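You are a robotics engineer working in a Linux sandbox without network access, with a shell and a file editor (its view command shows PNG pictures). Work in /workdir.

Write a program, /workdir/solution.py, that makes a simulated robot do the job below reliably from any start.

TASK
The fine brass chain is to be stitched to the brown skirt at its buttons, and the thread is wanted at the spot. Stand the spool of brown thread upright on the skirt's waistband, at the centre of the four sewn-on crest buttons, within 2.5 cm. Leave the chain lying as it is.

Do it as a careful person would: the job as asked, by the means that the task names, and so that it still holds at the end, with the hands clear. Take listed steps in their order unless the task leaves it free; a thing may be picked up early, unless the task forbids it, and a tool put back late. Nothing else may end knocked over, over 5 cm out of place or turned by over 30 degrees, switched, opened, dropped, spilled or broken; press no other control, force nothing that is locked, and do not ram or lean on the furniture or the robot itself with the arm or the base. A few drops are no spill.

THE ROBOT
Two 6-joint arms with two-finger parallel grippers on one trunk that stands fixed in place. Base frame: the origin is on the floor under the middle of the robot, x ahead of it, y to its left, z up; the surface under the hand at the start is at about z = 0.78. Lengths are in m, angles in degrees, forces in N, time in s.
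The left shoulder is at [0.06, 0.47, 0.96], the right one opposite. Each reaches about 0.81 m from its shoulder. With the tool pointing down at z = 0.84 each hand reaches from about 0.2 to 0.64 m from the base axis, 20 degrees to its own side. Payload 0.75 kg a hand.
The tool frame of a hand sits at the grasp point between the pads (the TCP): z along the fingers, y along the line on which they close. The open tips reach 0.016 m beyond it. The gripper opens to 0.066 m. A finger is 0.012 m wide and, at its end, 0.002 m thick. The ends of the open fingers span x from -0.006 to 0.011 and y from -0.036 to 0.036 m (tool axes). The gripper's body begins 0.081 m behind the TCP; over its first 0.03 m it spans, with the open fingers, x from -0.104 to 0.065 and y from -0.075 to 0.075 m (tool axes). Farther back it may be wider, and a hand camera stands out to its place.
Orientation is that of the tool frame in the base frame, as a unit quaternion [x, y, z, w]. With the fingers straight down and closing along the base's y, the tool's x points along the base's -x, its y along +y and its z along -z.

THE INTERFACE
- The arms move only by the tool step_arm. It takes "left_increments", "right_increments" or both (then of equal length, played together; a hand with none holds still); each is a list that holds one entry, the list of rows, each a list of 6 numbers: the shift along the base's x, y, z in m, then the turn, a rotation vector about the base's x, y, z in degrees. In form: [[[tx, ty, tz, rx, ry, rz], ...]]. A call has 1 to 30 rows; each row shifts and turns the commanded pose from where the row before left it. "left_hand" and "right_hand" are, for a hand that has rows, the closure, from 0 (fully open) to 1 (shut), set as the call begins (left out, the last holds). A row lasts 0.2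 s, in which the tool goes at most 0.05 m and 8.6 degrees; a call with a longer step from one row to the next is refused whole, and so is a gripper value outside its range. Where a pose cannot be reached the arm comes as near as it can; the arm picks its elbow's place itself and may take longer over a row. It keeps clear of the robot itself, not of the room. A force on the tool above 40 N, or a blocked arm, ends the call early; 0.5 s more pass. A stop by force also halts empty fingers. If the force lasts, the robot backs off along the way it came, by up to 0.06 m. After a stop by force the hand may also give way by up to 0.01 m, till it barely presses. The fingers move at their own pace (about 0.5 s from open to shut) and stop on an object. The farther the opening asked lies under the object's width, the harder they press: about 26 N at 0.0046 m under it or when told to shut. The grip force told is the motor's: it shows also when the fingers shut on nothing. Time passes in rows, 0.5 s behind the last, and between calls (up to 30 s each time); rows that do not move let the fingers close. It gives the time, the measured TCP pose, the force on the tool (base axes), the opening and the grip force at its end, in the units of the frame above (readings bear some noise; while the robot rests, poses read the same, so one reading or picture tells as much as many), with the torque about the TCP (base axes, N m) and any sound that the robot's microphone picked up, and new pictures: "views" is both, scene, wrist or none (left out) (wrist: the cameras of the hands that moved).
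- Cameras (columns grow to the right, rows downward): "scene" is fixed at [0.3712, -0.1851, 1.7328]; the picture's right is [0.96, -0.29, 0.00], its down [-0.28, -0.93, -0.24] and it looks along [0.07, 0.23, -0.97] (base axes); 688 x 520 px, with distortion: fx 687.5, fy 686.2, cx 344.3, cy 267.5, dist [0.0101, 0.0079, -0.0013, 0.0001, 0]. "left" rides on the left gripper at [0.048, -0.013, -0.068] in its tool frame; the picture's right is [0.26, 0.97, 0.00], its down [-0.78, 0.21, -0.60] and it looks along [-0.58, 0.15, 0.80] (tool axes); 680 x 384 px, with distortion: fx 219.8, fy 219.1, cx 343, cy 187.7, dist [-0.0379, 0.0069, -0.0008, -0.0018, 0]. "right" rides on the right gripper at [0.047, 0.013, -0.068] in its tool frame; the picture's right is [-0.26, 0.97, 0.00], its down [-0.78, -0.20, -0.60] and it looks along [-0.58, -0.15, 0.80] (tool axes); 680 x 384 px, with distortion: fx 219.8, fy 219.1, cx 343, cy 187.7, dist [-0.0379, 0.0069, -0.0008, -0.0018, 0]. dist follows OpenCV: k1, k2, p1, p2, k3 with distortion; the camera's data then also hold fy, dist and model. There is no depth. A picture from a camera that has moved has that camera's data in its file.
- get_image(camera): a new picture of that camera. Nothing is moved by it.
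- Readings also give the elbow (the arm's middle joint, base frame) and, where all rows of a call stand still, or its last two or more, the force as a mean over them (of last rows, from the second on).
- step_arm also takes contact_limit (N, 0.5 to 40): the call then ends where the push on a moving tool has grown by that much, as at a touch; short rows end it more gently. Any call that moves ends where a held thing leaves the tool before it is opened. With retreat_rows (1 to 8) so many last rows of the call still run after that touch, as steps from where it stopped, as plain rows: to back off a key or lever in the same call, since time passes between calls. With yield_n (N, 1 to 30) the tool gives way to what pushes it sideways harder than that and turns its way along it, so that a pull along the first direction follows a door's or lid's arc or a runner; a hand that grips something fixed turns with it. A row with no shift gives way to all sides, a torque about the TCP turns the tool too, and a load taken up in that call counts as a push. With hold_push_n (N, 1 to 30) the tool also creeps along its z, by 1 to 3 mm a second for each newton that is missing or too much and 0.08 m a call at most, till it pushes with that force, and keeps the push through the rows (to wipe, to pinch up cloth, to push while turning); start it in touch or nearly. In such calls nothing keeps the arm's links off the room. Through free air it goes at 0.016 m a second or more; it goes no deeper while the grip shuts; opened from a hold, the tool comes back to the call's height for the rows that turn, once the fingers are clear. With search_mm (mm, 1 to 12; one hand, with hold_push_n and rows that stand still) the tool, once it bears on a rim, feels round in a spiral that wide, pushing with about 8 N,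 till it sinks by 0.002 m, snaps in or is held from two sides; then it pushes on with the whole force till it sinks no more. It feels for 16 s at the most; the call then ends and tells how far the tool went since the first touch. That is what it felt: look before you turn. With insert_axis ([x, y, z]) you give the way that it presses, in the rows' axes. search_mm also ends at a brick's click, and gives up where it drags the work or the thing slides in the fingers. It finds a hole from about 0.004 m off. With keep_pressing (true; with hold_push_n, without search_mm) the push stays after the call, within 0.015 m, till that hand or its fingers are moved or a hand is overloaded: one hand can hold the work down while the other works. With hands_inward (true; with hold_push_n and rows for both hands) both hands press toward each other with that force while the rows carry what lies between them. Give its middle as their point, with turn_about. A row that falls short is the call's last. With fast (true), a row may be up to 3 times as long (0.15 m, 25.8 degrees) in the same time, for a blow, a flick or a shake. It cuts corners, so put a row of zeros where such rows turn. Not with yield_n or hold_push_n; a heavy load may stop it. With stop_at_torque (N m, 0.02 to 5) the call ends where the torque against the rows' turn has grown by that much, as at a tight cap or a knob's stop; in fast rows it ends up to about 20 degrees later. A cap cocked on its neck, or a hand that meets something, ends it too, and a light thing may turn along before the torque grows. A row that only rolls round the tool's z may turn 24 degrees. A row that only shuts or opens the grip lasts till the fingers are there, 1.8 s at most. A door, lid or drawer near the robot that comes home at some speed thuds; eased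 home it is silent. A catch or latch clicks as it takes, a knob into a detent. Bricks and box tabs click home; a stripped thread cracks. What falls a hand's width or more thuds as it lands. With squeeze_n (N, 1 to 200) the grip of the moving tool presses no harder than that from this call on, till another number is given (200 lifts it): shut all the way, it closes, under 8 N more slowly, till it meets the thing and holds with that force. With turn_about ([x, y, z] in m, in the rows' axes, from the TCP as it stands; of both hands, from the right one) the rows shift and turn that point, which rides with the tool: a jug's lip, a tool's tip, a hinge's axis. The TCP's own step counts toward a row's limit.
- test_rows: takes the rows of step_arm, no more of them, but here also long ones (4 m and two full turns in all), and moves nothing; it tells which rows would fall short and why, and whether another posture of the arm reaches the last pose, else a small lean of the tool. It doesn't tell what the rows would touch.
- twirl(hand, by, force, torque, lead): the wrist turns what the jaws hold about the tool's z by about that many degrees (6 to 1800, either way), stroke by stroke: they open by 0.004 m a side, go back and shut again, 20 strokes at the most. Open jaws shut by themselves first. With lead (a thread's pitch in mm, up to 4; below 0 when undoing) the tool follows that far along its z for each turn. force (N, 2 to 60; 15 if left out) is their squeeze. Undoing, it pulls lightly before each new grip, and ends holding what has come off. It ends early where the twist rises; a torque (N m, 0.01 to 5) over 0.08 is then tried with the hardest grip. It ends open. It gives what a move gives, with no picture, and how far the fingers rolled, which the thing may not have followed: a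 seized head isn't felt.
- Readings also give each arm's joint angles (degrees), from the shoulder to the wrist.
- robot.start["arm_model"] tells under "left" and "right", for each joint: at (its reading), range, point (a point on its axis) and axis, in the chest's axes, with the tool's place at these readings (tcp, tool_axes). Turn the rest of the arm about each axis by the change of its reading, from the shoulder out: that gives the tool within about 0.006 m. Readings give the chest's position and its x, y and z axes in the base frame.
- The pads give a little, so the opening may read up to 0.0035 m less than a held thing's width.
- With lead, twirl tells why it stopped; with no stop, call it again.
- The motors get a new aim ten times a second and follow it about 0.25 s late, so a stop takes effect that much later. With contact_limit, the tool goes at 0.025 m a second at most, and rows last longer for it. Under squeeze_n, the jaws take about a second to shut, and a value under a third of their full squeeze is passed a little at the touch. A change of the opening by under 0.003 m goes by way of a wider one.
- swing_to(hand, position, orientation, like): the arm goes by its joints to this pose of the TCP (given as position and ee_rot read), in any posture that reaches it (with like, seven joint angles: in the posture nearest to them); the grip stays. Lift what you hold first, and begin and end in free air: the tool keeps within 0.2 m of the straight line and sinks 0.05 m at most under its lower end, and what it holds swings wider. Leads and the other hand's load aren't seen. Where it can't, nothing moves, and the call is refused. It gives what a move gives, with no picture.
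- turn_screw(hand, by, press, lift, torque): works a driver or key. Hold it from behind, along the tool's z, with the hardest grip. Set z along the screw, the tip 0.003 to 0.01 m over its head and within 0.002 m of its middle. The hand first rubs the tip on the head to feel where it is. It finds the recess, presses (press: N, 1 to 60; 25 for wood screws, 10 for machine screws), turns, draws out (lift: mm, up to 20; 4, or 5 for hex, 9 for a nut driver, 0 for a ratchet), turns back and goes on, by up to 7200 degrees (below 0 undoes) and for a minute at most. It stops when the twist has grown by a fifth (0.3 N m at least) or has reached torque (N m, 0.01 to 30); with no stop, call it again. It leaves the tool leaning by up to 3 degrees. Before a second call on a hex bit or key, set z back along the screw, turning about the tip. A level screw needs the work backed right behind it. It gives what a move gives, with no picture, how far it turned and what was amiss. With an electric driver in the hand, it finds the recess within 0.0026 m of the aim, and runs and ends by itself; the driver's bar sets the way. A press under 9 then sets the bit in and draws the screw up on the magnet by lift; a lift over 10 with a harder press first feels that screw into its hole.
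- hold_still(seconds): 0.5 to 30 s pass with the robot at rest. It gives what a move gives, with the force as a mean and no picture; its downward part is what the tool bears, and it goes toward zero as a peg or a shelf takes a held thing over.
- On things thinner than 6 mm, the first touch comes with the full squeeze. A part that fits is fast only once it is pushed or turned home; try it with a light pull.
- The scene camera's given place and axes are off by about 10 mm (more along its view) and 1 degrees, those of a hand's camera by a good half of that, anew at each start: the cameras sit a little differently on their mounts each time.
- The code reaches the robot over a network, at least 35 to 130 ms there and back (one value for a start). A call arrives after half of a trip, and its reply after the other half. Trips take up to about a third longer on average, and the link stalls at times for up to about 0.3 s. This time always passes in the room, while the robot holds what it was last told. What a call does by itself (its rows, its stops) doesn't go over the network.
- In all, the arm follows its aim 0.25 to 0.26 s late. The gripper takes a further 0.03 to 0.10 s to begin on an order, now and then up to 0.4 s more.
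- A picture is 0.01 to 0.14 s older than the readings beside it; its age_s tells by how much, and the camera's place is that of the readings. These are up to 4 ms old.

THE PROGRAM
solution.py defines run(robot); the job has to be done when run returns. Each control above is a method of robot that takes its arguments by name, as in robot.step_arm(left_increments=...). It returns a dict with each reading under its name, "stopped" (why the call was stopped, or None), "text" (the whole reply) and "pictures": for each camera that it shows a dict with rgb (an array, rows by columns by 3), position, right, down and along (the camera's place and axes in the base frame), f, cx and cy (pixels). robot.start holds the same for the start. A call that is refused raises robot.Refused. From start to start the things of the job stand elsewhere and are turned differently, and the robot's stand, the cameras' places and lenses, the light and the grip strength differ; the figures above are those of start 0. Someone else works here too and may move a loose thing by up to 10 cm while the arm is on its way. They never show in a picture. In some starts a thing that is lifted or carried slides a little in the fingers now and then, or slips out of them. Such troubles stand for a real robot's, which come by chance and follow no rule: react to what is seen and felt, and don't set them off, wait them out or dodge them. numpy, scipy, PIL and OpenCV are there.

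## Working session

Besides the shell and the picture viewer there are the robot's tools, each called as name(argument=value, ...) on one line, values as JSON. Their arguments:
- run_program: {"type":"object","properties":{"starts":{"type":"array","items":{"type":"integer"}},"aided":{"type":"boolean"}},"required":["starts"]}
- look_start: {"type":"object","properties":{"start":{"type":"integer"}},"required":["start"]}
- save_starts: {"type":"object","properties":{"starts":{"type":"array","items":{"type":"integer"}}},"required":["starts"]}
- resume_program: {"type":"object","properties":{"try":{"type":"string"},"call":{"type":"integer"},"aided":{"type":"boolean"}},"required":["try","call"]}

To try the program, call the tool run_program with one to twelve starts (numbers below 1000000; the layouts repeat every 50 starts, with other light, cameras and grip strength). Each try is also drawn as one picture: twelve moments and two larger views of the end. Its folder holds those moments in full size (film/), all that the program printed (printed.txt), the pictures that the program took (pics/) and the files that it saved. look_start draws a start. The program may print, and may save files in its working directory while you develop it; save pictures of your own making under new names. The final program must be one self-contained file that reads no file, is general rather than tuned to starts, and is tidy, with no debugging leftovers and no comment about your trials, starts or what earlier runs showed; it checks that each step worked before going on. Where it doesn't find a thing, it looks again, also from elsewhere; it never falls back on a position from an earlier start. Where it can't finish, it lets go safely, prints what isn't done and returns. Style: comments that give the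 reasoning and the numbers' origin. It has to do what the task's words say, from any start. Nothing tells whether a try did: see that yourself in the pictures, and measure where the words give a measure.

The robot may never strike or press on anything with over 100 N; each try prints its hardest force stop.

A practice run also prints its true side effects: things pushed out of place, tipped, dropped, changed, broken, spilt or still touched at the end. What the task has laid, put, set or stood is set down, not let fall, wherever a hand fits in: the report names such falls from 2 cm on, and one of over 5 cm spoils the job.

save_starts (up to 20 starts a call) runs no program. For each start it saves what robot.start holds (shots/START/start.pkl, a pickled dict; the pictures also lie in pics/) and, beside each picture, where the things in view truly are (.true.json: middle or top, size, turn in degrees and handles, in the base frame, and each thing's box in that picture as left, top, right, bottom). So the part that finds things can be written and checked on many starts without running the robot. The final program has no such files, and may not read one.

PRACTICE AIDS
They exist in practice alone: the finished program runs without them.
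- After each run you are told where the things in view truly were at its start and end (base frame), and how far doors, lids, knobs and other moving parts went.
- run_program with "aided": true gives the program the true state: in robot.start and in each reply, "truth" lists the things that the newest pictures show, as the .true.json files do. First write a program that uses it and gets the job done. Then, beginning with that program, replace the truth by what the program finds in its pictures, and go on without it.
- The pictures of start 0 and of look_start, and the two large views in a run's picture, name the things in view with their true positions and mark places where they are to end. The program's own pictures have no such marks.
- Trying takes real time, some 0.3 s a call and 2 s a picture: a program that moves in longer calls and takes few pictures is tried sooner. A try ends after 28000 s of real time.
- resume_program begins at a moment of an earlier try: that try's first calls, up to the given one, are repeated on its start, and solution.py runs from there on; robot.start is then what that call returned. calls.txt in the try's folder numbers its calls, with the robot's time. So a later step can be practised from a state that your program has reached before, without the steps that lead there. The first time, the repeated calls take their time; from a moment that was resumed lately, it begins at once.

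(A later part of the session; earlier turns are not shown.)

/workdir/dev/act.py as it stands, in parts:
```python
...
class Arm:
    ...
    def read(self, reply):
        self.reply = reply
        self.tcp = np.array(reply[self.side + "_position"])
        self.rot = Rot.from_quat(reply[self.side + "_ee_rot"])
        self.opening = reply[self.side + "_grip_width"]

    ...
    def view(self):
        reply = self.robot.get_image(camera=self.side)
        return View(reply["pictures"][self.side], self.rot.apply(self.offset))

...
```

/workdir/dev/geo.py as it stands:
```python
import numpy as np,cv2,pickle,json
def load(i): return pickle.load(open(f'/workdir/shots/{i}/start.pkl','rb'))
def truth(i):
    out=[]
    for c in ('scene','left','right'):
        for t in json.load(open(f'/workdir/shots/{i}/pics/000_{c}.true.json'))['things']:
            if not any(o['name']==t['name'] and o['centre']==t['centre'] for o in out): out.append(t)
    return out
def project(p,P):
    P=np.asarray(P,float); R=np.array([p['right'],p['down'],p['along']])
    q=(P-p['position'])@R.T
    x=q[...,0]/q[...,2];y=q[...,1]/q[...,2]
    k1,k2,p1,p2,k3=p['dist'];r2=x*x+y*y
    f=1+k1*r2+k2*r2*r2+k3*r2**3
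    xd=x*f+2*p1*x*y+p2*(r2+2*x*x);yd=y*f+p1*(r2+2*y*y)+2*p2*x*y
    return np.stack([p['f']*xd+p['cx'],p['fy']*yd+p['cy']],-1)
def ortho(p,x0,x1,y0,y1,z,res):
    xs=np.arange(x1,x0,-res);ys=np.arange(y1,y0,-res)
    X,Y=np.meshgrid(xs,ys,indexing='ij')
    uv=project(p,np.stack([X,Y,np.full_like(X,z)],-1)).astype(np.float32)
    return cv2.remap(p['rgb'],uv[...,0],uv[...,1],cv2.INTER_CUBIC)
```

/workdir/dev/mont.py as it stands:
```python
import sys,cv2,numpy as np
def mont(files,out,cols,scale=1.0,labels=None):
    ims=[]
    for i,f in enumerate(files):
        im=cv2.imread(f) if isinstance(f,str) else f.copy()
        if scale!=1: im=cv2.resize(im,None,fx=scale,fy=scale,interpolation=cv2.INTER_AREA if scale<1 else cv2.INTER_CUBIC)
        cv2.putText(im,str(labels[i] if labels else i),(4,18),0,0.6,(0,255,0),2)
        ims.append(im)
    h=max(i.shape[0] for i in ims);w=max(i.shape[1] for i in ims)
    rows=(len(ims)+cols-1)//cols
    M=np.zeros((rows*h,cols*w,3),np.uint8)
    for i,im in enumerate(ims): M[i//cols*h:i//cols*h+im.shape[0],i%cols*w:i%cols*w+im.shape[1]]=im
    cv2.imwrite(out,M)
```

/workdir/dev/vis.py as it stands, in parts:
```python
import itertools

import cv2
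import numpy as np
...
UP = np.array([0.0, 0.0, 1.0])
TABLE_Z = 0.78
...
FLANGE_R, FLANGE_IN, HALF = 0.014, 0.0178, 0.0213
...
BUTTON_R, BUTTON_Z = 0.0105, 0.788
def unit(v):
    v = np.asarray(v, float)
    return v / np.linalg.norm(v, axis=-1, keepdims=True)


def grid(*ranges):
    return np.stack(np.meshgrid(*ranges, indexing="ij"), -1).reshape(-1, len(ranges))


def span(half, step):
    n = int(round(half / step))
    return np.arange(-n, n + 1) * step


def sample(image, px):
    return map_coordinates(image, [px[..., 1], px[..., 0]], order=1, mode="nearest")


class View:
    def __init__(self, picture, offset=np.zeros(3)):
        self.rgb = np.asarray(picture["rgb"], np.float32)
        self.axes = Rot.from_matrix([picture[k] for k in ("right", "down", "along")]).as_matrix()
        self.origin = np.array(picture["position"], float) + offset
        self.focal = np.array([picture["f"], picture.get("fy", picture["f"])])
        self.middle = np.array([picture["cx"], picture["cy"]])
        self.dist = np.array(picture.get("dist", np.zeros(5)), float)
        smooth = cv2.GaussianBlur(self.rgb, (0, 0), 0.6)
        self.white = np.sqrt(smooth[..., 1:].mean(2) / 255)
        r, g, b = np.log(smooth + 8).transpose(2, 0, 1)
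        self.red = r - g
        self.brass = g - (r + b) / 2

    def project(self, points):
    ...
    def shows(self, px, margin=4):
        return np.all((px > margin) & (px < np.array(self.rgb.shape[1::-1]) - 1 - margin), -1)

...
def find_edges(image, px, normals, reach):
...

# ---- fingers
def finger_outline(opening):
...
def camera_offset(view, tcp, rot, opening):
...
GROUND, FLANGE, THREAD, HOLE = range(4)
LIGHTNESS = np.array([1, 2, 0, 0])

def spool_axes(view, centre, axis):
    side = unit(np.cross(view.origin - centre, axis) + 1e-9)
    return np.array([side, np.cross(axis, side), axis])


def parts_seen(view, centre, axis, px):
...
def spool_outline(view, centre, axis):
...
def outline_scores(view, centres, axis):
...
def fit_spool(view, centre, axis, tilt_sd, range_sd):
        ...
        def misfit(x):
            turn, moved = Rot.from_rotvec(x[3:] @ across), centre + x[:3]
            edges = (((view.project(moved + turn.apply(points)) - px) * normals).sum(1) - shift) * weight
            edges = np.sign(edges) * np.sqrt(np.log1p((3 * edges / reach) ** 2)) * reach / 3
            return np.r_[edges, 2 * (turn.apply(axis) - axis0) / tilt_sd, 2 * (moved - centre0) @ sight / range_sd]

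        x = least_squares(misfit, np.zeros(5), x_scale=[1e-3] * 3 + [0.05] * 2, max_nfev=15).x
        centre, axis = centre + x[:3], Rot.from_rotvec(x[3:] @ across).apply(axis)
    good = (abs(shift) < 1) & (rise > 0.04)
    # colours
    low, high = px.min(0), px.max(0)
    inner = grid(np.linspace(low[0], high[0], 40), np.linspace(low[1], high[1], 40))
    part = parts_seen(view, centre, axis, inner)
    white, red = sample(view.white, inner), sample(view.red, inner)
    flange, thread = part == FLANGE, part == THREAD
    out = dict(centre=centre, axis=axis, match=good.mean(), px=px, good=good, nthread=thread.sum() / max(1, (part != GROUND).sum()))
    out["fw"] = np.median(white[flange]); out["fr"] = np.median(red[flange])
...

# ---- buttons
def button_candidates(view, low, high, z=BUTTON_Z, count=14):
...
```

run_program(starts=[0,1,10,12], aided=true)

```text
start 0: the program ran to its end; ended at 41 s after 38 calls; force stops 0; side effects: none; picture: runs/004_start0/film.png
truly, at the start (base frame, m): thread spool middle [0.42, 0.136, 0.801], turned -3.0 degrees; gathered skirt middle [0.742, -0.105, 0.786], its own corners [[0.598, 0.048, 0.789], [0.614, -0.262, 0.789], [0.997, -0.377, 0.783], [0.99, 0.156, 0.783]], 100% lying open; fine brass chain middle [0.668, -0.038, 0.788]; sewn crest button middle [0.62, -0.061, 0.786], turned -89.0 degrees; sewn crest button middle [0.627, -0.155, 0.787], turned -93.0 degrees; spare crest button middle [0.515, 0.26, 0.785], turned 40.0 degrees; sewn crest button middle [0.655, -0.059, 0.786], turned -58.0 degrees; sewn crest button middle [0.661, -0.154, 0.786], turned -97.0 degrees; spare crest button middle [0.53, 0.3, 0.785], turned -70.0 degrees; spare crest button middle [0.585, 0.31, 0.785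], turned -150.0 degrees; chain-nose pliers middle [0.714, 0.014, 0.788], turned -103.0 degrees; chain-nose pliers grip middle [0.714, -0.222, 0.788], turned to 20.8 degrees (shut 21.0, open 0.0); chain-nose pliers middle [0.73, -0.205, 0.787], turned 135.0 degrees
truly, at the end (base frame, m): thread spool middle [0.631, -0.116, 0.806], turned -13.0 degrees; gathered skirt middle [0.732, -0.111, 0.786], its own corners [[0.582, 0.036, 0.789], [0.611, -0.272, 0.788], [0.998, -0.372, 0.783], [0.97, 0.16, 0.783]], 100% lying open; fine brass chain middle [0.656, -0.046, 0.788]; spare crest button middle [0.515, 0.26, 0.785], turned 40.0 degrees; sewn crest button middle [0.619, -0.165, 0.787], turned -91.0 degrees; spare crest button middle [0.53, 0.3, 0.785], turned -70.0 degrees; sewn crest button middle [0.653, -0.163, 0.786], turned -95.0 degrees; white dish middle [0.54, 0.46, 0.79], turned -90.0 degrees; sewn crest button middle [0.609, -0.071, 0.786], turned -87.0 degrees; spare crest button middle [0.585, 0.31, 0.785], turned -150.0 degrees; chain-nose pliers grip middle [0.709, -0.228, 0.787], turned to 20.8 degrees (shut 21.0, open 0.0); sewn crest button middle [0.644, -0.069, 0.786], turned -56.0 degrees; chain-nose pliers middle [0.724, -0.211, 0.787], turned 137.0 degrees
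truly, parts that move: chain-nose pliers grip turns from 21 (shut) to 0 (open) degrees: 20.8 at the start, 20.8 to 20.8 on the way, 20.8 at the end; chain-nose pliers grip turns from 17 (shut) to 0 (open) degrees: 17 at the start, 17 to 17 on the way, 17 at the end; chain-nose pliers grip turns from 21 (shut) to 0 (open) degrees: 20.8 at the start, 20.8 to 20.8 on the way, 20.8 at the end; chain-nose pliers grip turns from 17 (shut) to 0 (open) degrees: 17 at the start, 17 to 17 on the way, 17 at the end; chain-nose pliers grip turns from 21 (shut) to 0 (open) degrees: 20.8 at the start, 20.8 to 20.8 on the way, 20.8 at the end; chain-nose pliers grip turns from 17 (shut) to 0 (open) degrees: 17 at the start, 17 to 17 on the way, 17 at the end
0.618, -0.146,  0.845]), 'axis': array([ 0.056, -0.031,  0.998]), 'match': np.float64(0.459), 'nthread': np.float64(0.655), 'fw': np.float32(0.819), 'fr': np.float32(0.063), 'tw': np.float32(0.297), 'tr': np.float32(0.306), 'hw': np.float64(nan), 'score': np.float64(0.475)}
   in hand [0.0049 0.0002 0.0023] [-0.7   -0.039 -0.713] w 0.0214 aim err [-0.0053 -0.0019 -0.0138]
      [18] truth [([0.643, -0.113, 0.855], 3)]
   fit {'centre': array([ 0.648, -0.117,  0.856]), 'axis': array([ 0.031, -0.037,  0.999]), 'match': np.float64(0.5), 'nthread': np.float64(0.657), 'fw': np.float32(0.81), 'fr': np.float32(0.046), 'tw': np.float32(0.274), 'tr': np.float32(0.309), 'hw': np.float64(nan), 'score': np.float64(0.322)}
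   in hand [0.0049 0.0003 0.0028] [-0.698 -0.03  -0.715] w 0.0214 aim err [-0.0013 -0.004  -0.0027]
      [20] truth [([0.644, -0.111, 0.825], 3)]
   fit {'centre': array([ 0.649, -0.114,  0.826]), 'axis': array([ 0.043, -0.026,  0.999]), 'match': np.float64(0.485), 'nthread': np.float64(0.661), 'fw': np.float32(0.823), 'fr': np.float32(0.048), 'tw': np.float32(0.272), 'tr': np.float32(0.295), 'hw': np.float64(nan), 'score': np.float64(0.28)}
   in hand [0.0052 0.0004 0.0035] [-0.714 -0.036 -0.699] w 0.0214 aim err [ 0.0002 -0.0018  0.004 ]
down 0.0179 0.0048 [ 0.     -0.0019  0.0022] [-1.0, -2.3, 5.2]
down 0.0145 0.0034 [-0.0004 -0.002   0.0018] [-3.0, -2.8, 5.7]
down 0.0118 0.0027 [-0.0003 -0.0018  0.0021] [-4.6, -3.4, 5.1]
down 0.0082 0.0036 [-0.0003 -0.0017  0.0015] [-5.3, -2.1, 4.9]
down 0.0058 0.0024 [-0.0002 -0.0019  0.0021] [-5.2, -3.3, 5.5]
down 0.0032 0.0026 [-0.0002 -0.0018  0.0025] [-4.5, -2.0, 6.2]
down 0.0026 0.0006 [ 0.0001 -0.001   0.0049] [-9.1, -4.7, 7.9]
down 0.0021 0.0005 [-0.0004  0.0004  0.0074] [-13.2, -6.7, 9.2]
down 0.0018 0.0003 [0.     0.001  0.0101] [-14.0, -6.6, 10.9]
down 0.0022 -0.0004 [-0.0002  0.0035  0.0135] [-12.8, -5.1, 11.6]
down 0.0018 0.0004 [0.0003 0.0042 0.0161] [-16.9, -7.6, 13.2]
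      [32] truth [([0.643, -0.105, 0.804], 2)]
   fit {'centre': array([ 0.648, -0.109,  0.806]), 'axis': array([ 0.044, -0.032,  0.999]), 'match': np.float64(0.462), 'nthread': np.float64(0.658), 'fw': np.float32(0.71), 'fr': np.float32(0.055), 'tw': np.float32(0.229), 'tr': np.float32(0.268), 'hw': np.float64(nan), 'score': np.float64(0.298)}
   in hand [0.0055 0.0008 0.0022] [-0.723 -0.039 -0.689] w 0.0214 aim err [0.0003 0.0042 0.0161]
      [36] truth [([0.631, -0.115, 0.806], 3)]
      [38] truth [([0.631, -0.116, 0.806], 3)]

start 1: the program ran to its end; ended at 40 s after 37 calls; force stops 0; side effects: none; picture: runs/004_start1/film.png
truly, at the start (base frame, m): thread spool middle [0.443, -0.079, 0.801], turned -92.0 degrees; gathered skirt middle [0.792, -0.155, 0.786], its own corners [[0.648, -0.002, 0.789], [0.664, -0.312, 0.789], [1.047, -0.427, 0.783], [1.04, 0.105, 0.783]], 100% lying open; fine brass chain middle [0.718, -0.088, 0.788]; sewn crest button middle [0.677, -0.205, 0.787], turned -93.0 degrees; spare crest button middle [0.565, 0.21, 0.785], turned 40.0 degrees; sewn crest button middle [0.67, -0.111, 0.786], turned -89.0 degrees; sewn crest button middle [0.711, -0.204, 0.786], turned -97.0 degrees; spare crest button middle [0.58, 0.25, 0.785], turned -70.0 degrees
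truly, at the end (base frame, m): thread spool middle [0.679, -0.165, 0.806], turned -139.0 degrees; gathered skirt middle [0.784, -0.157, 0.786], its own corners [[0.637, -0.007, 0.789], [0.66, -0.316, 0.788], [1.045, -0.423, 0.783], [1.026, 0.109, 0.783]], 100% lying open; fine brass chain middle [0.709, -0.091, 0.788]; ring side middle [0.584, -0.454, 0.783], turned to -0.0 degrees (shut 0.0, open -30.0); sewn crest button middle [0.67, -0.209, 0.786], turned -92.0 degrees; spare crest button middle [0.565, 0.21, 0.785], turned 40.0 degrees; spare crest button middle [0.58, 0.25, 0.785], turned -70.0 degrees; white dish middle [0.59, 0.41, 0.79], turned -90.0 degrees; sewn crest button middle [0.661, -0.115, 0.786], turned -88.0 degrees; sewn crest button middle [0.704, -0.208, 0.786], turned -96.0 degrees; large cog charm middle [0.635, -0.535, 0.783], turned -90.0 degrees; sewn crest button middle [0.696, -0.113, 0.786], turned -57.0 degrees
truly, parts that move: chain-nose pliers grip turns from 21 (shut) to 0 (open) degrees: 20.8 at the start, 20.8 to 20.8 on the way, 20.8 at the end; chain-nose pliers grip turns from 17 (shut) to 0 (open) degrees: 17 at the start, 17 to 17 on the way, 17 at the end; chain-nose pliers grip turns from 21 (shut) to 0 (open) degrees: 20.8 at the start, 20.8 to 20.8 on the way, 20.8 at the end; chain-nose pliers grip turns from 17 (shut) to 0 (open) degrees: 17 at the start, 17 to 17 on the way, 17 at the end; ring side turns from 0 (shut) to -30 (open) degrees: -0 at the start, -0 to -0 on the way, -0 at the end
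np.float64(0.623), 'nthread': np.float64(0.662), 'fw': np.float32(0.855), 'fr': np.float32(0.107), 'tw': np.float32(0.351), 'tr': np.float32(0.395), 'hw': np.float64(nan), 'score': np.float64(0.536)}
   in hand [ 0.0069 -0.0002  0.0047] [-0.712 -0.02  -0.702] w 0.0218 aim err [-0.0067 -0.0006 -0.0052]
      [16] truth [([0.683, -0.157, 0.849], 2)]
   fit {'centre': array([ 0.685, -0.16 ,  0.847]), 'axis': array([ 0.015, -0.009,  1.   ]), 'match': np.float64(0.647), 'nthread': np.float64(0.661), 'fw': np.float32(0.871), 'fr': np.float32(0.106), 'tw': np.float32(0.36), 'tr': np.float32(0.397), 'hw': np.float64(nan), 'score': np.float64(0.567)}
   in hand [0.0069 0.0003 0.0044] [-0.71  -0.009 -0.704] w 0.0218 aim err [-0.0057 -0.0012 -0.0066]
      [18] truth [([0.685, -0.156, 0.827], 2)]
   fit {'centre': array([ 0.687, -0.159,  0.825]), 'axis': array([ 0.038, -0.005,  0.999]), 'match': np.float64(0.602), 'nthread': np.float64(0.66), 'fw': np.float32(0.911), 'fr': np.float32(0.091), 'tw': np.float32(0.374), 'tr': np.float32(0.385), 'hw': np.float64(nan), 'score': np.float64(0.594)}
   in hand [0.0068 0.0002 0.005 ] [-0.727 -0.016 -0.687] w 0.0218 aim err [-0.0037 -0.0005 -0.0017]
down 0.0177 0.0032 [-0.0032 -0.0005 -0.0019] [0.3, 0.9, 5.1]
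down 0.0143 0.0034 [-0.0037 -0.0006 -0.0023] [-1.1, -1.0, 4.3]
down 0.0129 0.0014 [-0.0032 -0.0006 -0.0007] [4.8, 3.3, 5.4]
down 0.0075 0.0054 [-0.004  -0.001  -0.0031] [-6.8, -3.5, 4.9]
down 0.004 0.0035 [-0.0041 -0.0012 -0.0036] [-9.3, -3.2, 4.8]
down 0.0022 0.0018 [-0.0038 -0.0009 -0.0024] [-6.2, -2.5, 4.4]
down 0.0004 0.0018 [-0.0034 -0.0007 -0.0012] [-2.0, -0.5, 4.4]
down -0.0007 0.0011 [-0.0031 -0.0007  0.0007] [-1.9, -1.0, 5.2]
down -0.0017 0.001 [-0.0028 -0.0004  0.0027] [-11.2, -5.1, 8.0]
down -0.0016 -0.0001 [-0.0019 -0.0003  0.0058] [-10.5, -4.8, 8.8]
down -0.0013 -0.0003 [ 0.0003 -0.0023  0.0091] [-8.3, -3.9, 10.0]
down -0.0018 0.0005 [ 0.0007 -0.0023  0.0116] [-10.0, -5.7, 11.2]
      [31] truth [([0.689, -0.158, 0.804], 2)]
   fit {'centre': array([ 0.692, -0.161,  0.802]), 'axis': array([ 0.02 , -0.001,  1.   ]), 'match': np.float64(0.632), 'nthread': np.float64(0.664), 'fw': np.float32(0.884), 'fr': np.float32(0.092), 'tw': np.float32(0.331), 'tr': np.float32(0.373), 'hw': np.float64(nan), 'score': np.float64(0.61)}
   in hand [0.007  0.0003 0.0046] [-0.734 -0.008 -0.679] w 0.0218 aim err [ 0.0007 -0.0023  0.0116]
      [35] truth [([0.679, -0.165, 0.806], 5)]
      [37] truth [([0.679, -0.165, 0.806], 5)]

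start 10: the program ran to its end; ended at 43 s after 37 calls; force stops 0; side effects: none; picture: runs/004_start10/film.png
truly, at the start (base frame, m): thread spool middle [0.302, -0.031, 0.801], turned 176.0 degrees; gathered skirt middle [0.742, -0.105, 0.786], its own corners [[0.598, 0.048, 0.789], [0.614, -0.262, 0.789], [0.997, -0.377, 0.783], [0.99, 0.156, 0.783]], 100% lying open; fine brass chain middle [0.668, -0.038, 0.788]; sewn crest button middle [0.627, -0.155, 0.787], turned -93.0 degrees; sewn crest button middle [0.62, -0.061, 0.786], turned -89.0 degrees; sewn crest button middle [0.661, -0.154, 0.786], turned -97.0 degrees; spare crest button middle [0.515, 0.26, 0.785], turned 40.0 degrees; sewn crest button middle [0.655, -0.059, 0.786], turned -58.0 degrees; chain-nose pliers grip middle [0.714, -0.222, 0.788], turned to 20.8 degrees (shut 21.0, open 0.0); spare crest button middle [0.53, 0.3, 0.785], turned -70.0 degrees; chain-nose pliers middle [0.73, -0.205, 0.787], turned 135.0 degrees
truly, at the end (base frame, m): thread spool middle [0.625, -0.113, 0.806], turned 148.0 degrees; gathered skirt middle [0.736, -0.112, 0.786], its own corners [[0.588, 0.037, 0.789], [0.612, -0.272, 0.788], [0.999, -0.376, 0.783], [0.976, 0.156, 0.783]], 100% lying open; fine brass chain middle [0.66, -0.047, 0.788]; spare crest button middle [0.515, 0.26, 0.785], turned 40.0 degrees; spare crest button middle [0.53, 0.3, 0.785], turned -70.0 degrees; sewn crest button middle [0.622, -0.165, 0.787], turned -91.0 degrees; white dish middle [0.54, 0.46, 0.79], turned -90.0 degrees; sewn crest button middle [0.656, -0.163, 0.786], turned -95.0 degrees; spare crest button middle [0.585, 0.31, 0.785], turned -150.0 degrees; large cog charm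 middle [0.64, -0.492, 0.783], turned -40.0 degrees; sewn crest button middle [0.613, -0.071, 0.786], turned -87.0 degrees; chain-nose pliers grip middle [0.711, -0.229, 0.787], turned to 20.8 degrees (shut 21.0, open 0.0); sewn crest button middle [0.648, -0.069, 0.786], turned -56.0 degrees; chain-nose pliers middle [0.726, -0.212, 0.787], turned 137.0 degrees
truly, parts that move: chain-nose pliers grip turns from 21 (shut) to 0 (open) degrees: 20.8 at the start, 20.8 to 20.8 on the way, 20.8 at the end; chain-nose pliers grip turns from 17 (shut) to 0 (open) degrees: 17 at the start, 17 to 17 on the way, 17 at the end; chain-nose pliers grip turns from 21 (shut) to 0 (open) degrees: 20.8 at the start, 20.8 to 20.8 on the way, 20.8 at the end; chain-nose pliers grip turns from 17 (shut) to 0 (open) degrees: 17 at the start, 17 to 17 on the way, 17 at the end; chain-nose pliers grip turns from 21 (shut) to 0 (open) degrees: 20.8 at the start, 20.8 to 20.8 on the way, 20.8 at the end; chain-nose pliers grip turns from 17 (shut) to 0 (open) degrees: 17 at the start, 17 to 17 on the way, 17 at the end
 'match': np.float64(0.523), 'nthread': np.float64(0.661), 'fw': np.float32(0.9), 'fr': np.float32(0.062), 'tw': np.float32(0.327), 'tr': np.float32(0.335), 'hw': np.float64(nan), 'score': np.float64(0.449)}
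   in hand [ 0.0053 -0.0003  0.0028] [-0.713 -0.015 -0.701] w 0.0216 aim err [-0.0052 -0.0006 -0.0037]
      [16] truth [([0.627, -0.111, 0.851], 2)]
   fit {'centre': array([ 0.624, -0.105,  0.847]), 'axis': array([0.04 , 0.001, 0.999]), 'match': np.float64(0.562), 'nthread': np.float64(0.662), 'fw': np.float32(0.956), 'fr': np.float32(0.035), 'tw': np.float32(0.35), 'tr': np.float32(0.341), 'hw': np.float64(nan), 'score': np.float64(0.461)}
   in hand [ 0.0057 -0.0002  0.0031] [-0.717 -0.015 -0.697] w 0.0216 aim err [-0.0032 -0.0038 -0.0053]
      [18] truth [([0.629, -0.11, 0.825], 2)]
   fit {'centre': array([ 0.625, -0.103,  0.821]), 'axis': array([0.038, 0.003, 0.999]), 'match': np.float64(0.547), 'nthread': np.float64(0.66), 'fw': np.float32(0.934), 'fr': np.float32(0.052), 'tw': np.float32(0.335), 'tr': np.float32(0.34), 'hw': np.float64(nan), 'score': np.float64(0.417)}
   in hand [0.0054 0.     0.0032] [-0.721 -0.016 -0.693] w 0.0216 aim err [-0.0014 -0.0022 -0.0016]
down 0.0161 0.0036 [-0.0018 -0.0021 -0.0022] [-4.3, -2.8, 4.4]
down 0.0139 0.0022 [-0.0016 -0.002  -0.0014] [-2.1, -1.7, 4.5]
down 0.0107 0.0032 [-0.0018 -0.002  -0.0016] [-0.2, -1.2, 4.7]
down 0.0075 0.0032 [-0.0016 -0.0019 -0.0018] [-2.9, -1.9, 4.6]
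down 0.0052 0.0023 [-0.0016 -0.002  -0.0011] [-4.4, -2.8, 5.3]
down 0.0019 0.0033 [-0.0018 -0.0018 -0.0014] [-2.4, -2.2, 5.3]
down 0.0 0.0019 [-0.0019 -0.0016 -0.0003] [-5.8, -3.3, 6.6]
down -0.001 0.001 [-0.0015 -0.0009  0.0017] [-8.4, -4.6, 7.2]
down -0.0013 0.0003 [-0.0011 -0.0005  0.0044] [-5.9, -3.2, 8.6]
down -0.0009 -0.0004 [-0.0014  0.0015  0.0078] [-5.0, -2.6, 10.0]
down -0.0011 0.0002 [-0.001   0.0021  0.0106] [-14.9, -6.1, 10.9]
down -0.0013 0.0002 [-0.0003  0.0042  0.0134] [-16.1, -6.5, 14.0]
      [31] truth [([0.63, -0.105, 0.804], 2)]
   fit {'centre': array([ 0.626, -0.097,  0.8  ]), 'axis': array([0.065, 0.015, 0.998]), 'match': np.float64(0.567), 'nthread': np.float64(0.658), 'fw': np.float32(0.809), 'fr': np.float32(0.084), 'tw': np.float32(0.246), 'tr': np.float32(0.366), 'hw': np.float64(nan), 'score': np.float64(0.448)}
   in hand [0.0055 0.0002 0.0026] [-0.753 -0.034 -0.657] w 0.0216 aim err [-0.0003  0.0042  0.0134]
      [35] truth [([0.625, -0.113, 0.806], 5)]
      [37] truth [([0.625, -0.113, 0.806], 5)]

start 12: the program ran to its end; ended at 42 s after 36 calls; force stops 0; side effects: none; picture: runs/004_start12/film.png
truly, at the start (base frame, m): thread spool middle [0.394, 0.069, 0.801], turned 46.0 degrees; gathered skirt middle [0.742, -0.105, 0.786], its own corners [[0.598, 0.048, 0.789], [0.614, -0.262, 0.789], [0.997, -0.377, 0.783], [0.99, 0.156, 0.783]], 100% lying open; fine brass chain middle [0.668, -0.038, 0.788]; sewn crest button middle [0.627, -0.155, 0.787], turned -93.0 degrees; sewn crest button middle [0.661, -0.154, 0.786], turned -97.0 degrees; sewn crest button middle [0.62, -0.061, 0.786], turned -89.0 degrees; chain-nose pliers grip middle [0.714, -0.222, 0.788], turned to 20.8 degrees (shut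 21.0, open 0.0); sewn crest button middle [0.655, -0.059, 0.786], turned -58.0 degrees; large cog charm middle [0.585, -0.485, 0.783], turned -90.0 degrees; chain-nose pliers middle [0.73, -0.205, 0.787], turned 135.0 degrees; small cog charm middle [0.61, -0.518, 0.783], turned -65.0 degrees; spare crest button middle [0.515, 0.26, 0.785], turned 40.0 degrees; chain-nose pliers middle [0.714, 0.014, 0.788], turned -103.0 degrees; gridded craft mat middle [0.785, -0.1, 0.781], turned -90.0 degrees; chain-nose pliers grip middle [0.735, 0.011, 0.788], turned to 17.0 degrees (shut 17.0, open 0.0); spare crest button middle [0.53, 0.3, 0.785], turned -70.0 degrees
truly, at the end (base frame, m): thread spool middle [0.628, -0.115, 0.806], turned 21.0 degrees; gathered skirt middle [0.735, -0.112, 0.786], its own corners [[0.586, 0.036, 0.789], [0.612, -0.273, 0.788], [0.998, -0.376, 0.783], [0.975, 0.156, 0.783]], 100% lying open; fine brass chain middle [0.659, -0.047, 0.788]; spare link middle [0.535, -0.406, 0.783], turned -160.0 degrees; spare crest button middle [0.515, 0.26, 0.785], turned 40.0 degrees; spare crest button middle [0.53, 0.3, 0.785], turned -70.0 degrees; sewn crest button middle [0.621, -0.166, 0.787], turned -91.0 degrees; large cog charm middle [0.585, -0.485, 0.783], turned -90.0 degrees; white dish middle [0.54, 0.46, 0.79], turned -90.0 degrees; sewn crest button middle [0.655, -0.164, 0.786], turned -95.0 degrees; small cog charm middle [0.61, -0.518, 0.783], turned -65.0 degrees; sewn crest button middle [0.612, -0.072, 0.786], turned -87.0 degrees; spare crest button middle [0.585, 0.31, 0.785], turned -150.0 degrees; chain-nose pliers grip middle [0.71, -0.23, 0.787], turned to 20.8 degrees (shut 21.0, open 0.0); sewn crest button middle [0.647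, -0.069, 0.786], turned -56.0 degrees; chain-nose pliers middle [0.725, -0.213, 0.787], turned 137.0 degrees
truly, parts that move: chain-nose pliers grip turns from 21 (shut) to 0 (open) degrees: 20.8 at the start, 20.8 to 20.8 on the way, 20.8 at the end; chain-nose pliers grip turns from 17 (shut) to 0 (open) degrees: 17 at the start, 17 to 17 on the way, 17 at the end; chain-nose pliers grip turns from 21 (shut) to 0 (open) degrees: 20.8 at the start, 20.8 to 20.8 on the way, 20.8 at the end; chain-nose pliers grip turns from 21 (shut) to 0 (open) degrees: 20.8 at the start, 20.8 to 20.8 on the way, 20.8 at the end; chain-nose pliers grip turns from 17 (shut) to 0 (open) degrees: 17 at the start, 17 to 17 on the way, 17 at the end
, -0.145,  0.85 ]), 'axis': array([-0.016,  0.018,  1.   ]), 'match': np.float64(0.539), 'nthread': np.float64(0.658), 'fw': np.float32(0.793), 'fr': np.float32(0.0), 'tw': np.float32(0.314), 'tr': np.float32(0.21), 'hw': np.float64(nan), 'score': np.float64(0.522)}
   in hand [ 0.0069 -0.0013  0.0027] [-0.71   0.04  -0.703] w 0.0215 aim err [-0.0042  0.0001 -0.0009]
      [16] truth [([0.634, -0.115, 0.849], 2)]
   fit {'centre': array([ 0.635, -0.113,  0.848]), 'axis': array([0.011, 0.027, 1.   ]), 'match': np.float64(0.481), 'nthread': np.float64(0.657), 'fw': np.float32(0.839), 'fr': np.float32(0.003), 'tw': np.float32(0.326), 'tr': np.float32(0.214), 'hw': np.float64(nan), 'score': np.float64(0.433)}
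   in hand [ 0.006  -0.0013  0.0032] [-0.724  0.022 -0.689] w 0.0215 aim err [-0.0028 -0.0026 -0.0028]
      [18] truth [([0.636, -0.114, 0.823], 2)]
   fit {'centre': array([ 0.636, -0.111,  0.821]), 'axis': array([0.012, 0.06 , 0.998]), 'match': np.float64(0.431), 'nthread': np.float64(0.659), 'fw': np.float32(0.797), 'fr': np.float32(0.003), 'tw': np.float32(0.295), 'tr': np.float32(0.214), 'hw': np.float64(nan), 'score': np.float64(0.529)}
   in hand [ 0.0066 -0.001   0.0042] [-0.748  0.033 -0.663] w 0.0215 aim err [-0.0013 -0.0012  0.0027]
down 0.0164 0.0051 [-0.0022 -0.0014  0.0006] [-5.2, -3.2, 5.6]
down 0.0147 0.0017 [-0.0016 -0.0012  0.0019] [0.7, -0.2, 4.5]
down 0.0107 0.004 [-0.002  -0.0015  0.0009] [-4.5, -1.8, 4.5]
down 0.0067 0.004 [-0.0023 -0.0013 -0.0001] [-6.4, -3.8, 4.2]
down 0.0036 0.0031 [-0.0027 -0.0015 -0.0002] [-9.3, -4.3, 5.2]
down 0.0021 0.0015 [-0.0024 -0.0012  0.0013] [-8.0, -4.3, 5.7]
down 0.0027 -0.0006 [-0.0018 -0.0002  0.0049] [-9.0, -4.9, 6.9]
down 0.0021 0.0006 [-0.0015  0.0005  0.0073] [-15.6, -6.4, 9.0]
down 0.0021 0.0 [-0.0006  0.0011  0.0103] [-9.4, -3.5, 9.1]
down 0.0022 -0.0001 [-0.0011  0.0033  0.0134] [-9.3, -3.6, 10.8]
down 0.002 0.0002 [-0.0007  0.0038  0.0162] [-7.1, -2.8, 11.6]
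      [30] truth [([0.636, -0.109, 0.804], 2)]
   fit {'centre': array([ 0.637, -0.107,  0.802]), 'axis': array([-0.003,  0.034,  0.999]), 'match': np.float64(0.51), 'nthread': np.float64(0.658), 'fw': np.float32(0.759), 'fr': np.float32(0.002), 'tw': np.float32(0.257), 'tr': np.float32(0.22), 'hw': np.float64(nan), 'score': np.float64(0.593)}
   in hand [ 0.0066 -0.0011  0.0034] [-0.743  0.032 -0.669] w 0.0215 aim err [-0.0007  0.0038  0.0162]
      [34] truth [([0.628, -0.115, 0.806], 5)]
      [36] truth [([0.628, -0.115, 0.806], 5)]
```

```bash
cd /workdir; cat > dev/trace.py <<'E'
import pickle,sys,numpy as np
L=pickle.load(open(f'/workdir/runs/{sys.argv[1]}/log.pkl','rb'))
a,b=(int(sys.argv[2]),int(sys.argv[3])) if len(sys.argv)>3 else (0,999)
for i,(n,k,r) in enumerate(L):
    if not a<=i<=b: continue
    side='left' if ('left_increments' in k or k.get('camera')=='left') else 'right'
    if n=='get_image':
        print(i,'pic',k['camera']);continue
    rows=k.get(side+'_increments');d=(np.sum(rows[0],0)[:3]*1e3).round().astype(int) if rows else ''
    T=r.get('truth',[])
    print(i,side[0],d,k.get(side+'_hand',''),r.get(side+'_position'),'Fz',r[side+'_force'][2],'w',r[side+'_grip_width'],[(t['centre'],t['tilt']) for t in T if t['name']=='thread spool'],[t['centre'][:2] for t in T if t['name']=='gathered skirt'],r['stopped'] or '')
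E
python dev/trace.py 004_start0 26 38; python dev/trace.py 004_start12 26 38; grep -h -E "calib|miss|width" runs/004_start*/printed.txt | cut -c1-100
cd dev; python -c "
from mont import *;import pickle
ims=[]
for s,ks in (('0',(16,18,32)),('12',(14,16,30))):
    L=pickle.load(open(f'../runs/004_start{s}/log.pkl','rb'))
    ims+=[L[k][2]['pictures']['right']['rgb'][:260,:,::-1] for k in ks]
mont([ims[i] for i in (0,3,1,4,2,5)],'z.png',2)"
```

```text
26 r [ 0  0 -3]  [0.65, -0.1134, 0.8126] Fz 6.2 w 0.0214 [([0.644, -0.11, 0.806], 3)] [[0.742, -0.105]] 
27 r [ 0  0 -3]  [0.6503, -0.1126, 0.812] Fz 7.9 w 0.0214 [([0.644, -0.11, 0.805], 3)] [[0.742, -0.105]] 
28 r [ 0  0 -3]  [0.6498, -0.1112, 0.8115] Fz 9.2 w 0.0214 [([0.643, -0.108, 0.805], 3)] [[0.742, -0.105]] 
29 r [ 0  0 -3]  [0.6502, -0.1106, 0.8112] Fz 10.9 w 0.0214 [([0.644, -0.108, 0.804], 2)] [[0.742, -0.105]] 
30 r [ 0  0 -3]  [0.65, -0.1081, 0.8116] Fz 11.6 w 0.0214 [([0.643, -0.105, 0.805], 2)] [[0.742, -0.105]] 
31 r [ 0  0 -3]  [0.6505, -0.1074, 0.8112] Fz 13.2 w 0.0214 [([0.643, -0.105, 0.804], 2)] [[0.742, -0.105]] 
32 pic right
33 r [ 0  0 10]  [0.6505, -0.1075, 0.811] Fz 4.5 w 0.0214 [([0.643, -0.105, 0.804], 2)] [[0.742, -0.105]] 
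34 r [0 0 0] 0.25 [0.6495, -0.11, 0.8084] Fz 4.1 w 0.0492 [([0.641, -0.106, 0.806], 3)] [[0.742, -0.105]] 
35 r [-30 -40  69]  [0.6194, -0.1511, 0.8507] Fz -6.4 w 0.0492 [([0.631, -0.115, 0.806], 3)] [[0.732, -0.111]] 
36 pic right
37 r [-270 -149  126]  [0.3565, -0.2971, 1.0054] Fz 0.1 w 0.0492 [([0.631, -0.116, 0.806], 3)] [[0.732, -0.111]] 
38 pic scene
26 r [ 0  0 -3]  [0.6362, -0.1078, 0.8095] Fz 9.0 w 0.0215 [([0.635, -0.112, 0.804], 2)] [[0.742, -0.105]] 
27 r [ 0  0 -3]  [0.6371, -0.1072, 0.8095] Fz 9.1 w 0.0215 [([0.636, -0.111, 0.804], 2)] [[0.742, -0.105]] 
28 r [ 0  0 -3]  [0.6366, -0.105, 0.8096] Fz 10.8 w 0.0215 [([0.636, -0.109, 0.804], 3)] [[0.742, -0.105]] 
29 r [ 0  0 -3]  [0.637, -0.1045, 0.8094] Fz 11.6 w 0.0215 [([0.636, -0.109, 0.804], 2)] [[0.742, -0.105]] 
30 pic right
31 r [ 0  0 10]  [0.6369, -0.1047, 0.8093] Fz 6.5 w 0.0215 [([0.636, -0.109, 0.804], 1)] [[0.742, -0.105]] 
32 r [0 0 0] 0.25 [0.6365, -0.1038, 0.8099] Fz 0.1 w 0.0494 [([0.635, -0.105, 0.806], 5)] [[0.742, -0.105]] 
33 r [-26 -43  68]  [0.6079, -0.1518, 0.8486] Fz -6.3 w 0.0494 [([0.628, -0.115, 0.806], 5)] [[0.735, -0.112]] 
34 pic right
35 r [-261 -148  128]  [0.3528, -0.2982, 1.0017] Fz -0.2 w 0.0494 [([0.628, -0.115, 0.806], 5)] [[0.735, -0.112]] 
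36 pic scene
calib [ 0.0047 -0.0058 -0.0075] 1.0
miss [-0.0133 -0.041   0.0769] aim err [ 0.0003 -0.001   0.0076]
miss [-0.0141 -0.0007  0.0324] aim err [-0.0038 -0.0037 -0.0022]
miss [-0.      0.0034 -0.0015] aim err [-0.0012 -0.0041 -0.0024]
miss [-0.0002  0.0022 -0.0019] aim err [ 0.0013 -0.0037 -0.004 ]
width 0.0216 17.7 z0 0.8094 bias [ 0.033 -0.017  0.002]
calib [ 0.0055  0.0009 -0.0026] 0.9583333333333334
miss [-0.0182 -0.0065  0.0753] aim err [-0.0021  0.0008  0.0066]
miss [-0.0084 -0.0011  0.0367] aim err [-0.006  -0.0046 -0.0004]
miss [ 0.0009  0.002  -0.0002] aim err [-0.0048 -0.0051 -0.0001]
width 0.0218 18.4 z0 0.8121 bias [0.001 0.    0.001]
calib [ 0.0043  0.0084 -0.0071] 0.9166666666666666
miss [-0.029  -0.003   0.0927] aim err [-0.0007 -0.      0.0059]
miss [-0.0099 -0.0033  0.0367] aim err [-0.0029 -0.0047  0.0004]
miss [-0.0019 -0.0005 -0.001 ] aim err [-0.003  -0.0053 -0.0006]
width 0.0216 17.0 z0 0.8074 bias [ 0.003  0.023 -0.   ]
calib [0.0013 0.0043 0.0017] 0.9375
miss [-0.0143 -0.0211  0.0787] aim err [ 0.0001 -0.0008  0.007 ]
miss [-0.0082  0.0002  0.0351] aim err [-0.0027 -0.0045  0.0005]
miss [-0.0006  0.0012 -0.0012] aim err [-0.0027 -0.0045 -0.0002]
width 0.0216 18.7 z0 0.8074 bias [ 0.016 -0.001 -0.001]
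```

View /workdir/dev/z.png

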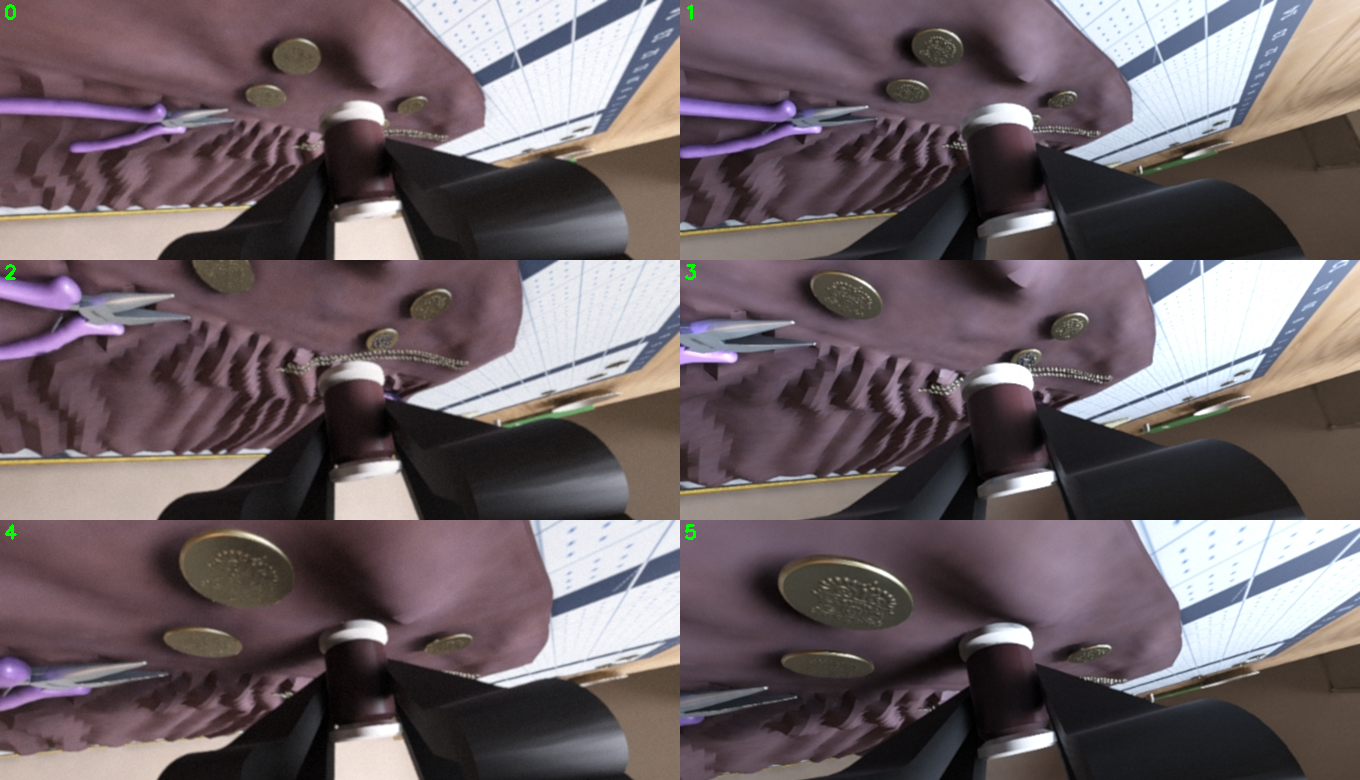

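```bash
cd /workdir/dev; python - <<'E'
s=open('vis.py').read()
i=s.index("    good = (abs(shift) < 1) & (rise > 0.04)")
j=s.index("# ---- buttons")
s=s[:i]+'''    return Spool(centre, axis, np.mean((abs(shift) < 1) & (rise > 0.04)))


def has_spool_colours(view, spool):
    px = spool_outline(view, spool.centre, spool.axis)[1]
    px = grid(*(np.linspace(low, high, 40) for low, high in zip(px.min(0), px.max(0))))
    part = parts_seen(view, spool.centre, spool.axis, px)
    white, red = sample(view.white, px), sample(view.red, px)
    flange, thread, hole = part == FLANGE, part == THREAD, part == HOLE
    light = np.percentile(white[flange], 70)
    if light < 0.6:
        return False
    if thread.sum() > 0.15 * (part != GROUND).sum():
        return np.median(white[thread]) < 0.7 * light and np.median(red[thread]) > np.median(red[flange]) + 0.06
    return hole.any() and white[hole].min() < 0.85 * light


def find_spool(view, centres, axes, tilt_sd, range_sd, least_match, tries=8):
    scores = np.array([outline_scores(view, centres, axis) for axis in axes])
    which, scores = scores.argmax(0), scores.max(0)
    fits = []
    for _ in range(tries):
        k = np.argmax(scores)
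        if scores[k] < 0.1:
            break
        fits.append(fit_spool(view, centres[k], axes[which[k]], tilt_sd, range_sd))
        scores[np.linalg.norm(centres - centres[k], axis=1) < 0.006] = -1
    fits = [f for f in fits if f and f.match >= least_match and has_spool_colours(view, f)]
    return max(fits, key=lambda f: f.match, default=None)


def spool_near(view, expected, axes, within, least_match):
    sight = unit(expected - view.origin)
    side = spool_axes(view, expected, UP)[0]
    box = grid(span(within, 0.002), span(within, 0.002), span(within, 0.005))
    return find_spool(view, expected + box @ [side, np.cross(sight, side), sight], axes, 0.1, 0.02, least_match, 5)


def level_axes(headings):
    return [np.array([np.cos(a), np.sin(a), 0.0]) for a in np.radians(headings)]


def spool_on_table(view, tilt_sd, range_sd):
    xs, ys = np.arange(0.18, 0.85, 0.002), np.arange(-0.55, 0.55, 0.002)
    standing = find_spool(view, grid(xs, ys, [TABLE_Z + HALF + 0.002]), [UP], tilt_sd, range_sd, 0.6, 12)
    if standing and standing.match > 0.7:
        return standing
    lying = find_spool(view, grid(xs, ys, [TABLE_Z + FLANGE_R + 0.002]), level_axes(range(0, 180, 15)),
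                       0.15, range_sd, 0.5, 25)
    return max(filter(None, (standing, lying)), key=lambda f: f.match, default=None)


'''+s[j:]
s=s.replace("import itertools\n","import itertools\nfrom collections import namedtuple\n")
s=s.replace("LIGHTNESS = ","Spool = namedtuple(\"Spool\", \"centre axis match\")\nLIGHTNESS = ")
s+='''

def find_buttons(view):
    places, scores = button_candidates(view, (0.3, -0.55), (0.95, 0.45))
    best, best_score = None, 0.05
    for four in map(list, itertools.combinations(range(len(places)), 4)):
        middle = places[four].mean(0)
        corners = places[four] - middle
        corners = corners[np.argsort(np.arctan2(corners[:, 1], corners[:, 0]))]
        radii = np.linalg.norm(corners, axis=1)
        if (scores[four].min() > best_score and 0.02 < radii.min() and radii.max() < min(0.09, 1.25 * radii.min())
                and np.linalg.norm(corners[0] + corners[2]) < 0.012):
            best, best_score = middle + corners, scores[four].min()
    return best


def refind_buttons(view, buttons, expected, normal):
    corners = buttons - buttons.mean(0)
    upright = Rot.align_vectors([normal], [UP])[0]

    def rims(radius, count):
        a = np.arange(count) * 2 * np.pi / count
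        ring = np.stack([np.cos(a), np.sin(a), 0 * a], 1)
        return (corners[:, None] + radius * ring).reshape(-1, 3), np.tile(np.cross(UP, ring), (4, 1))

    middles = expected + grid(span(0.032, 0.004), span(0.032, 0.004), span(0.012, 0.004))
    best_score = -np.inf
    for tip in grid(span(4, 4), span(4, 4), span(5, 5)):
        trial = Rot.from_rotvec(tip, degrees=True) * upright
        on, beside = (view.project(middles[:, None] + trial.apply(rims(r, 8)[0])) for r in (0.006, 0.015))
        step = np.clip(sample(view.brass, on) - sample(view.brass, beside), -0.1, 0.12) * view.shows(on)
        scores = step.mean(1)
        if scores.max() > best_score:
            best_score, middle, turn = scores.max(), middles[np.argmax(scores)], trial

    points, tangents = rims(BUTTON_R, 24)
    for reach in (10, 7, 4, 3, None):
        px = view.project(middle + turn.apply(points))
        normals = view.normals(middle + turn.apply(points), turn.apply(tangents))
        inward = view.project(middle + turn.apply(np.repeat(corners, 24, 0))) - px
        normals *= np.sign((normals * inward).sum(1))[:, None]
        shift, rise = find_edges(view.brass, px, normals, reach or 3)
        weight = np.clip(rise / 0.06, 0, 1) * view.shows(px)
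        if reach is None:
            break

        def misfit(x):
            tipped = Rot.from_rotvec(x[3:]) * turn
            edges = (((view.project(middle + x[:3] + tipped.apply(points)) - px) * normals).sum(1) - shift) * weight
            return np.r_[soften(edges, reach / 3), 2 * (tipped * upright.inv()).as_rotvec() / 0.06]

        x = least_squares(misfit, np.zeros(6), x_scale=[1e-3] * 3 + [0.02] * 3, max_nfev=15).x
        middle, turn = middle + x[:3], Rot.from_rotvec(x[3:]) * turn
    matches = ((abs(shift) < 2) & (weight > 0.5)).reshape(4, 24).mean(1)
    NOTE("buttons", matches.round(2), round(best_score, 3))
    return (middle, turn) if np.sort(matches)[2] > 0.5 and matches.sum() > 1.5 else None
'''
s=s.replace("            edges = np.sign(edges) * np.sqrt(np.log1p((3 * edges / reach) ** 2)) * reach / 3\n            return np.r_[edges,","            return np.r_[soften(edges, reach / 3),")
s=s.replace("# ---- fingers",'''def soften(misses, scale):
    return np.sign(misses) * scale * np.sqrt(np.log1p((misses / scale) ** 2))


def NOTE(*a):
    pass


# ---- fingers''')
s=s.replace("        self.red = r - g\n        self.brass = g - (r + b) / 2","        self.red = r - g\n        self.brass = cv2.GaussianBlur(g - (r + b) / 2, (0, 0), 0.6)")
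open('vis.py','w').write(s)
E
cat > t2.py <<'E'
import vis
from vis import *
from geo import load,truth
import pickle,time
vis.NOTE=lambda *a:print(*a,end=' ')
for s,ks in (('0',(16,18,20,32)),('1',(14,16,18,31)),('10',(14,16,18,31)),('12',(14,16,18,30))):
    L=pickle.load(open(f'../runs/004_start{s}/log.pkl','rb'));r=L[1][2]
    pose=lambda r:(np.array(r['right_position']),Rot.from_quat(r['right_ee_rot']))
    off=camera_offset(View(r['pictures']['right']),*pose(r),.066)[0]
    B=find_buttons(View(L[0][2]['pictures']['scene']))
    g=np.array([t for t in L[0][2]['truth'] if t['name']=='gathered skirt'][0]['centre'])+[-.1012,-.0022,-.0025]
    for k in ks:
        r=L[k][2];p,R=pose(r);v=View(r['pictures']['right'],R.apply(off));t0=time.time()
        sp=spool_near(v,p+R.apply([.006,0,.004]),[UP],.012,.35)
        b=refind_buttons(v,B,g+[.012,-.01,.004],sp.axis)
        tr=np.array([t for t in r['truth'] if t['name']=='thread spool'][0]['centre'])-g
        if b: print(s,k,'err',((b[1].inv().apply(sp.centre-b[0])+[0,0,.0045]-tr)*1e3).round(1),'turn',b[1].as_rotvec(degrees=True).round(1),'tilt',np.degrees(np.arccos(sp.axis@b[1].apply(UP))).round(1),f'{time.time()-t0:.1f}s')
        else: print(s,k,None)
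print([i for i in range(30) if find_buttons(View(load(i)['pictures']['scene'])) is None],[ (i,x) for i in range(30) if (x:=spool_on_table(View(load(i)['pictures']['scene']),.02,.003)) is None or x.axis[2]<.9])
E
python t2.py
```

```text
Traceback (most recent call last):
  File "/workdir/dev/t2.py", line 9, in <module>
    off=camera_offset(View(r['pictures']['right']),*pose(r),.066)[0]
                                                    ~~~~^^^
  File "/workdir/dev/t2.py", line 8, in <lambda>
    pose=lambda r:(np.array(r['right_position']),Rot.from_quat(r['right_ee_rot']))
                            ~^^^^^^^^^^^^^^^^^^
KeyError: 'right_position'
```

```bash
cd /workdir/dev; sed -i 's/\*pose(r),.066/*pose(L[0][2]),.066/; s/p,R=pose(r);/p,R=pose(L[k-1][2]);/' t2.py; python t2.py
```

```text
buttons [0.79 1.   0.29 0.67] 0.102 0 16 err [ 2.8  0.8 -2.3] turn [ 0.7  2.2 -3.4] tilt 1.8 0.4s
buttons [0.   0.58 0.38 0.75] 0.077 0 18 err [1.8 1.5 0.3] turn [ 1.9  0.8 -1.8] tilt 1.1 0.5s
buttons [0.42 0.88 0.67 0.71] 0.093 0 20 err [ 1.   1.3 -0.5] turn [ 0.6  3.2 -2.4] tilt 1.2 0.4s
buttons [0.83 0.88 0.29 0.62] 0.096 0 32 err [-1.9 -2.1  2.4] turn [ 1.1  2.4 -3. ] tilt 1.2 0.4s
buttons [1.   1.   0.62 1.  ] 0.11 1 14 err [2.7 1.8 0.9] turn [ 2.3  0.3 -2. ] tilt 1.8 0.4s
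buttons [0.5  1.   0.62 1.  ] 0.105 1 16 err [ 1.6  2.5 -0.5] turn [ 2.9  1.  -1. ] tilt 2.4 0.4s
buttons [0.79 1.   0.46 0.83] 0.114 1 18 err [ 2.4  1.2 -0.6] turn [ 2.5  0.3 -1.9] tilt 2.8 0.4s
buttons [0.79 1.   0.29 0.62] 0.108 1 31 err [1.9 1.3 0.3] turn [ 2.4  0.3 -1.8] tilt 2.7 0.4s
buttons [1.   1.   0.42 0.92] 0.107 10 14 err [ 4.2  2.1 -2.3] turn [-1.4  1.  -1. ] tilt 1.9 0.4s
buttons [0.25 1.   0.83 1.  ] 0.089 10 16 err [ 2.3  2.8 -0.5] turn [-0.5  0.5 -0.1] tilt 1.8 0.4s
buttons [1.   1.   0.29 0.83] 0.106 10 18 err [ 2.9  2.2 -1. ] turn [-1.4  1.2 -1. ] tilt 1.6 0.4s
buttons [0.96 0.96 0.17 0.88] 0.096 10 31 err [1.8 2.3 0.3] turn [-1.2  1.1 -0.7] tilt 2.1 0.4s
buttons [0.83 1.   0.58 0.88] 0.113 12 14 err [ 2.2  2.9 -0.3] turn [-0.9 -1.4 -0. ] tilt 3.0 0.4s
buttons [0.   1.   0.67 0.75] 0.081 12 16 err [ 2.   0.1 -0.4] turn [-1.7 -1.  -0.8] tilt 1.3 0.4s
buttons [0.42 0.96 0.42 0.79] 0.103 12 18 err [0.6 2.  0.2] turn [-0.6 -1.3  0.3] tilt 0.9 0.4s
buttons [0.67 0.88 0.21 0.88] 0.099 12 30 err [1.9 2.1 0.1] turn [-0.4 -1.5  0.4] tilt 1.5 0.5s
[] []
```

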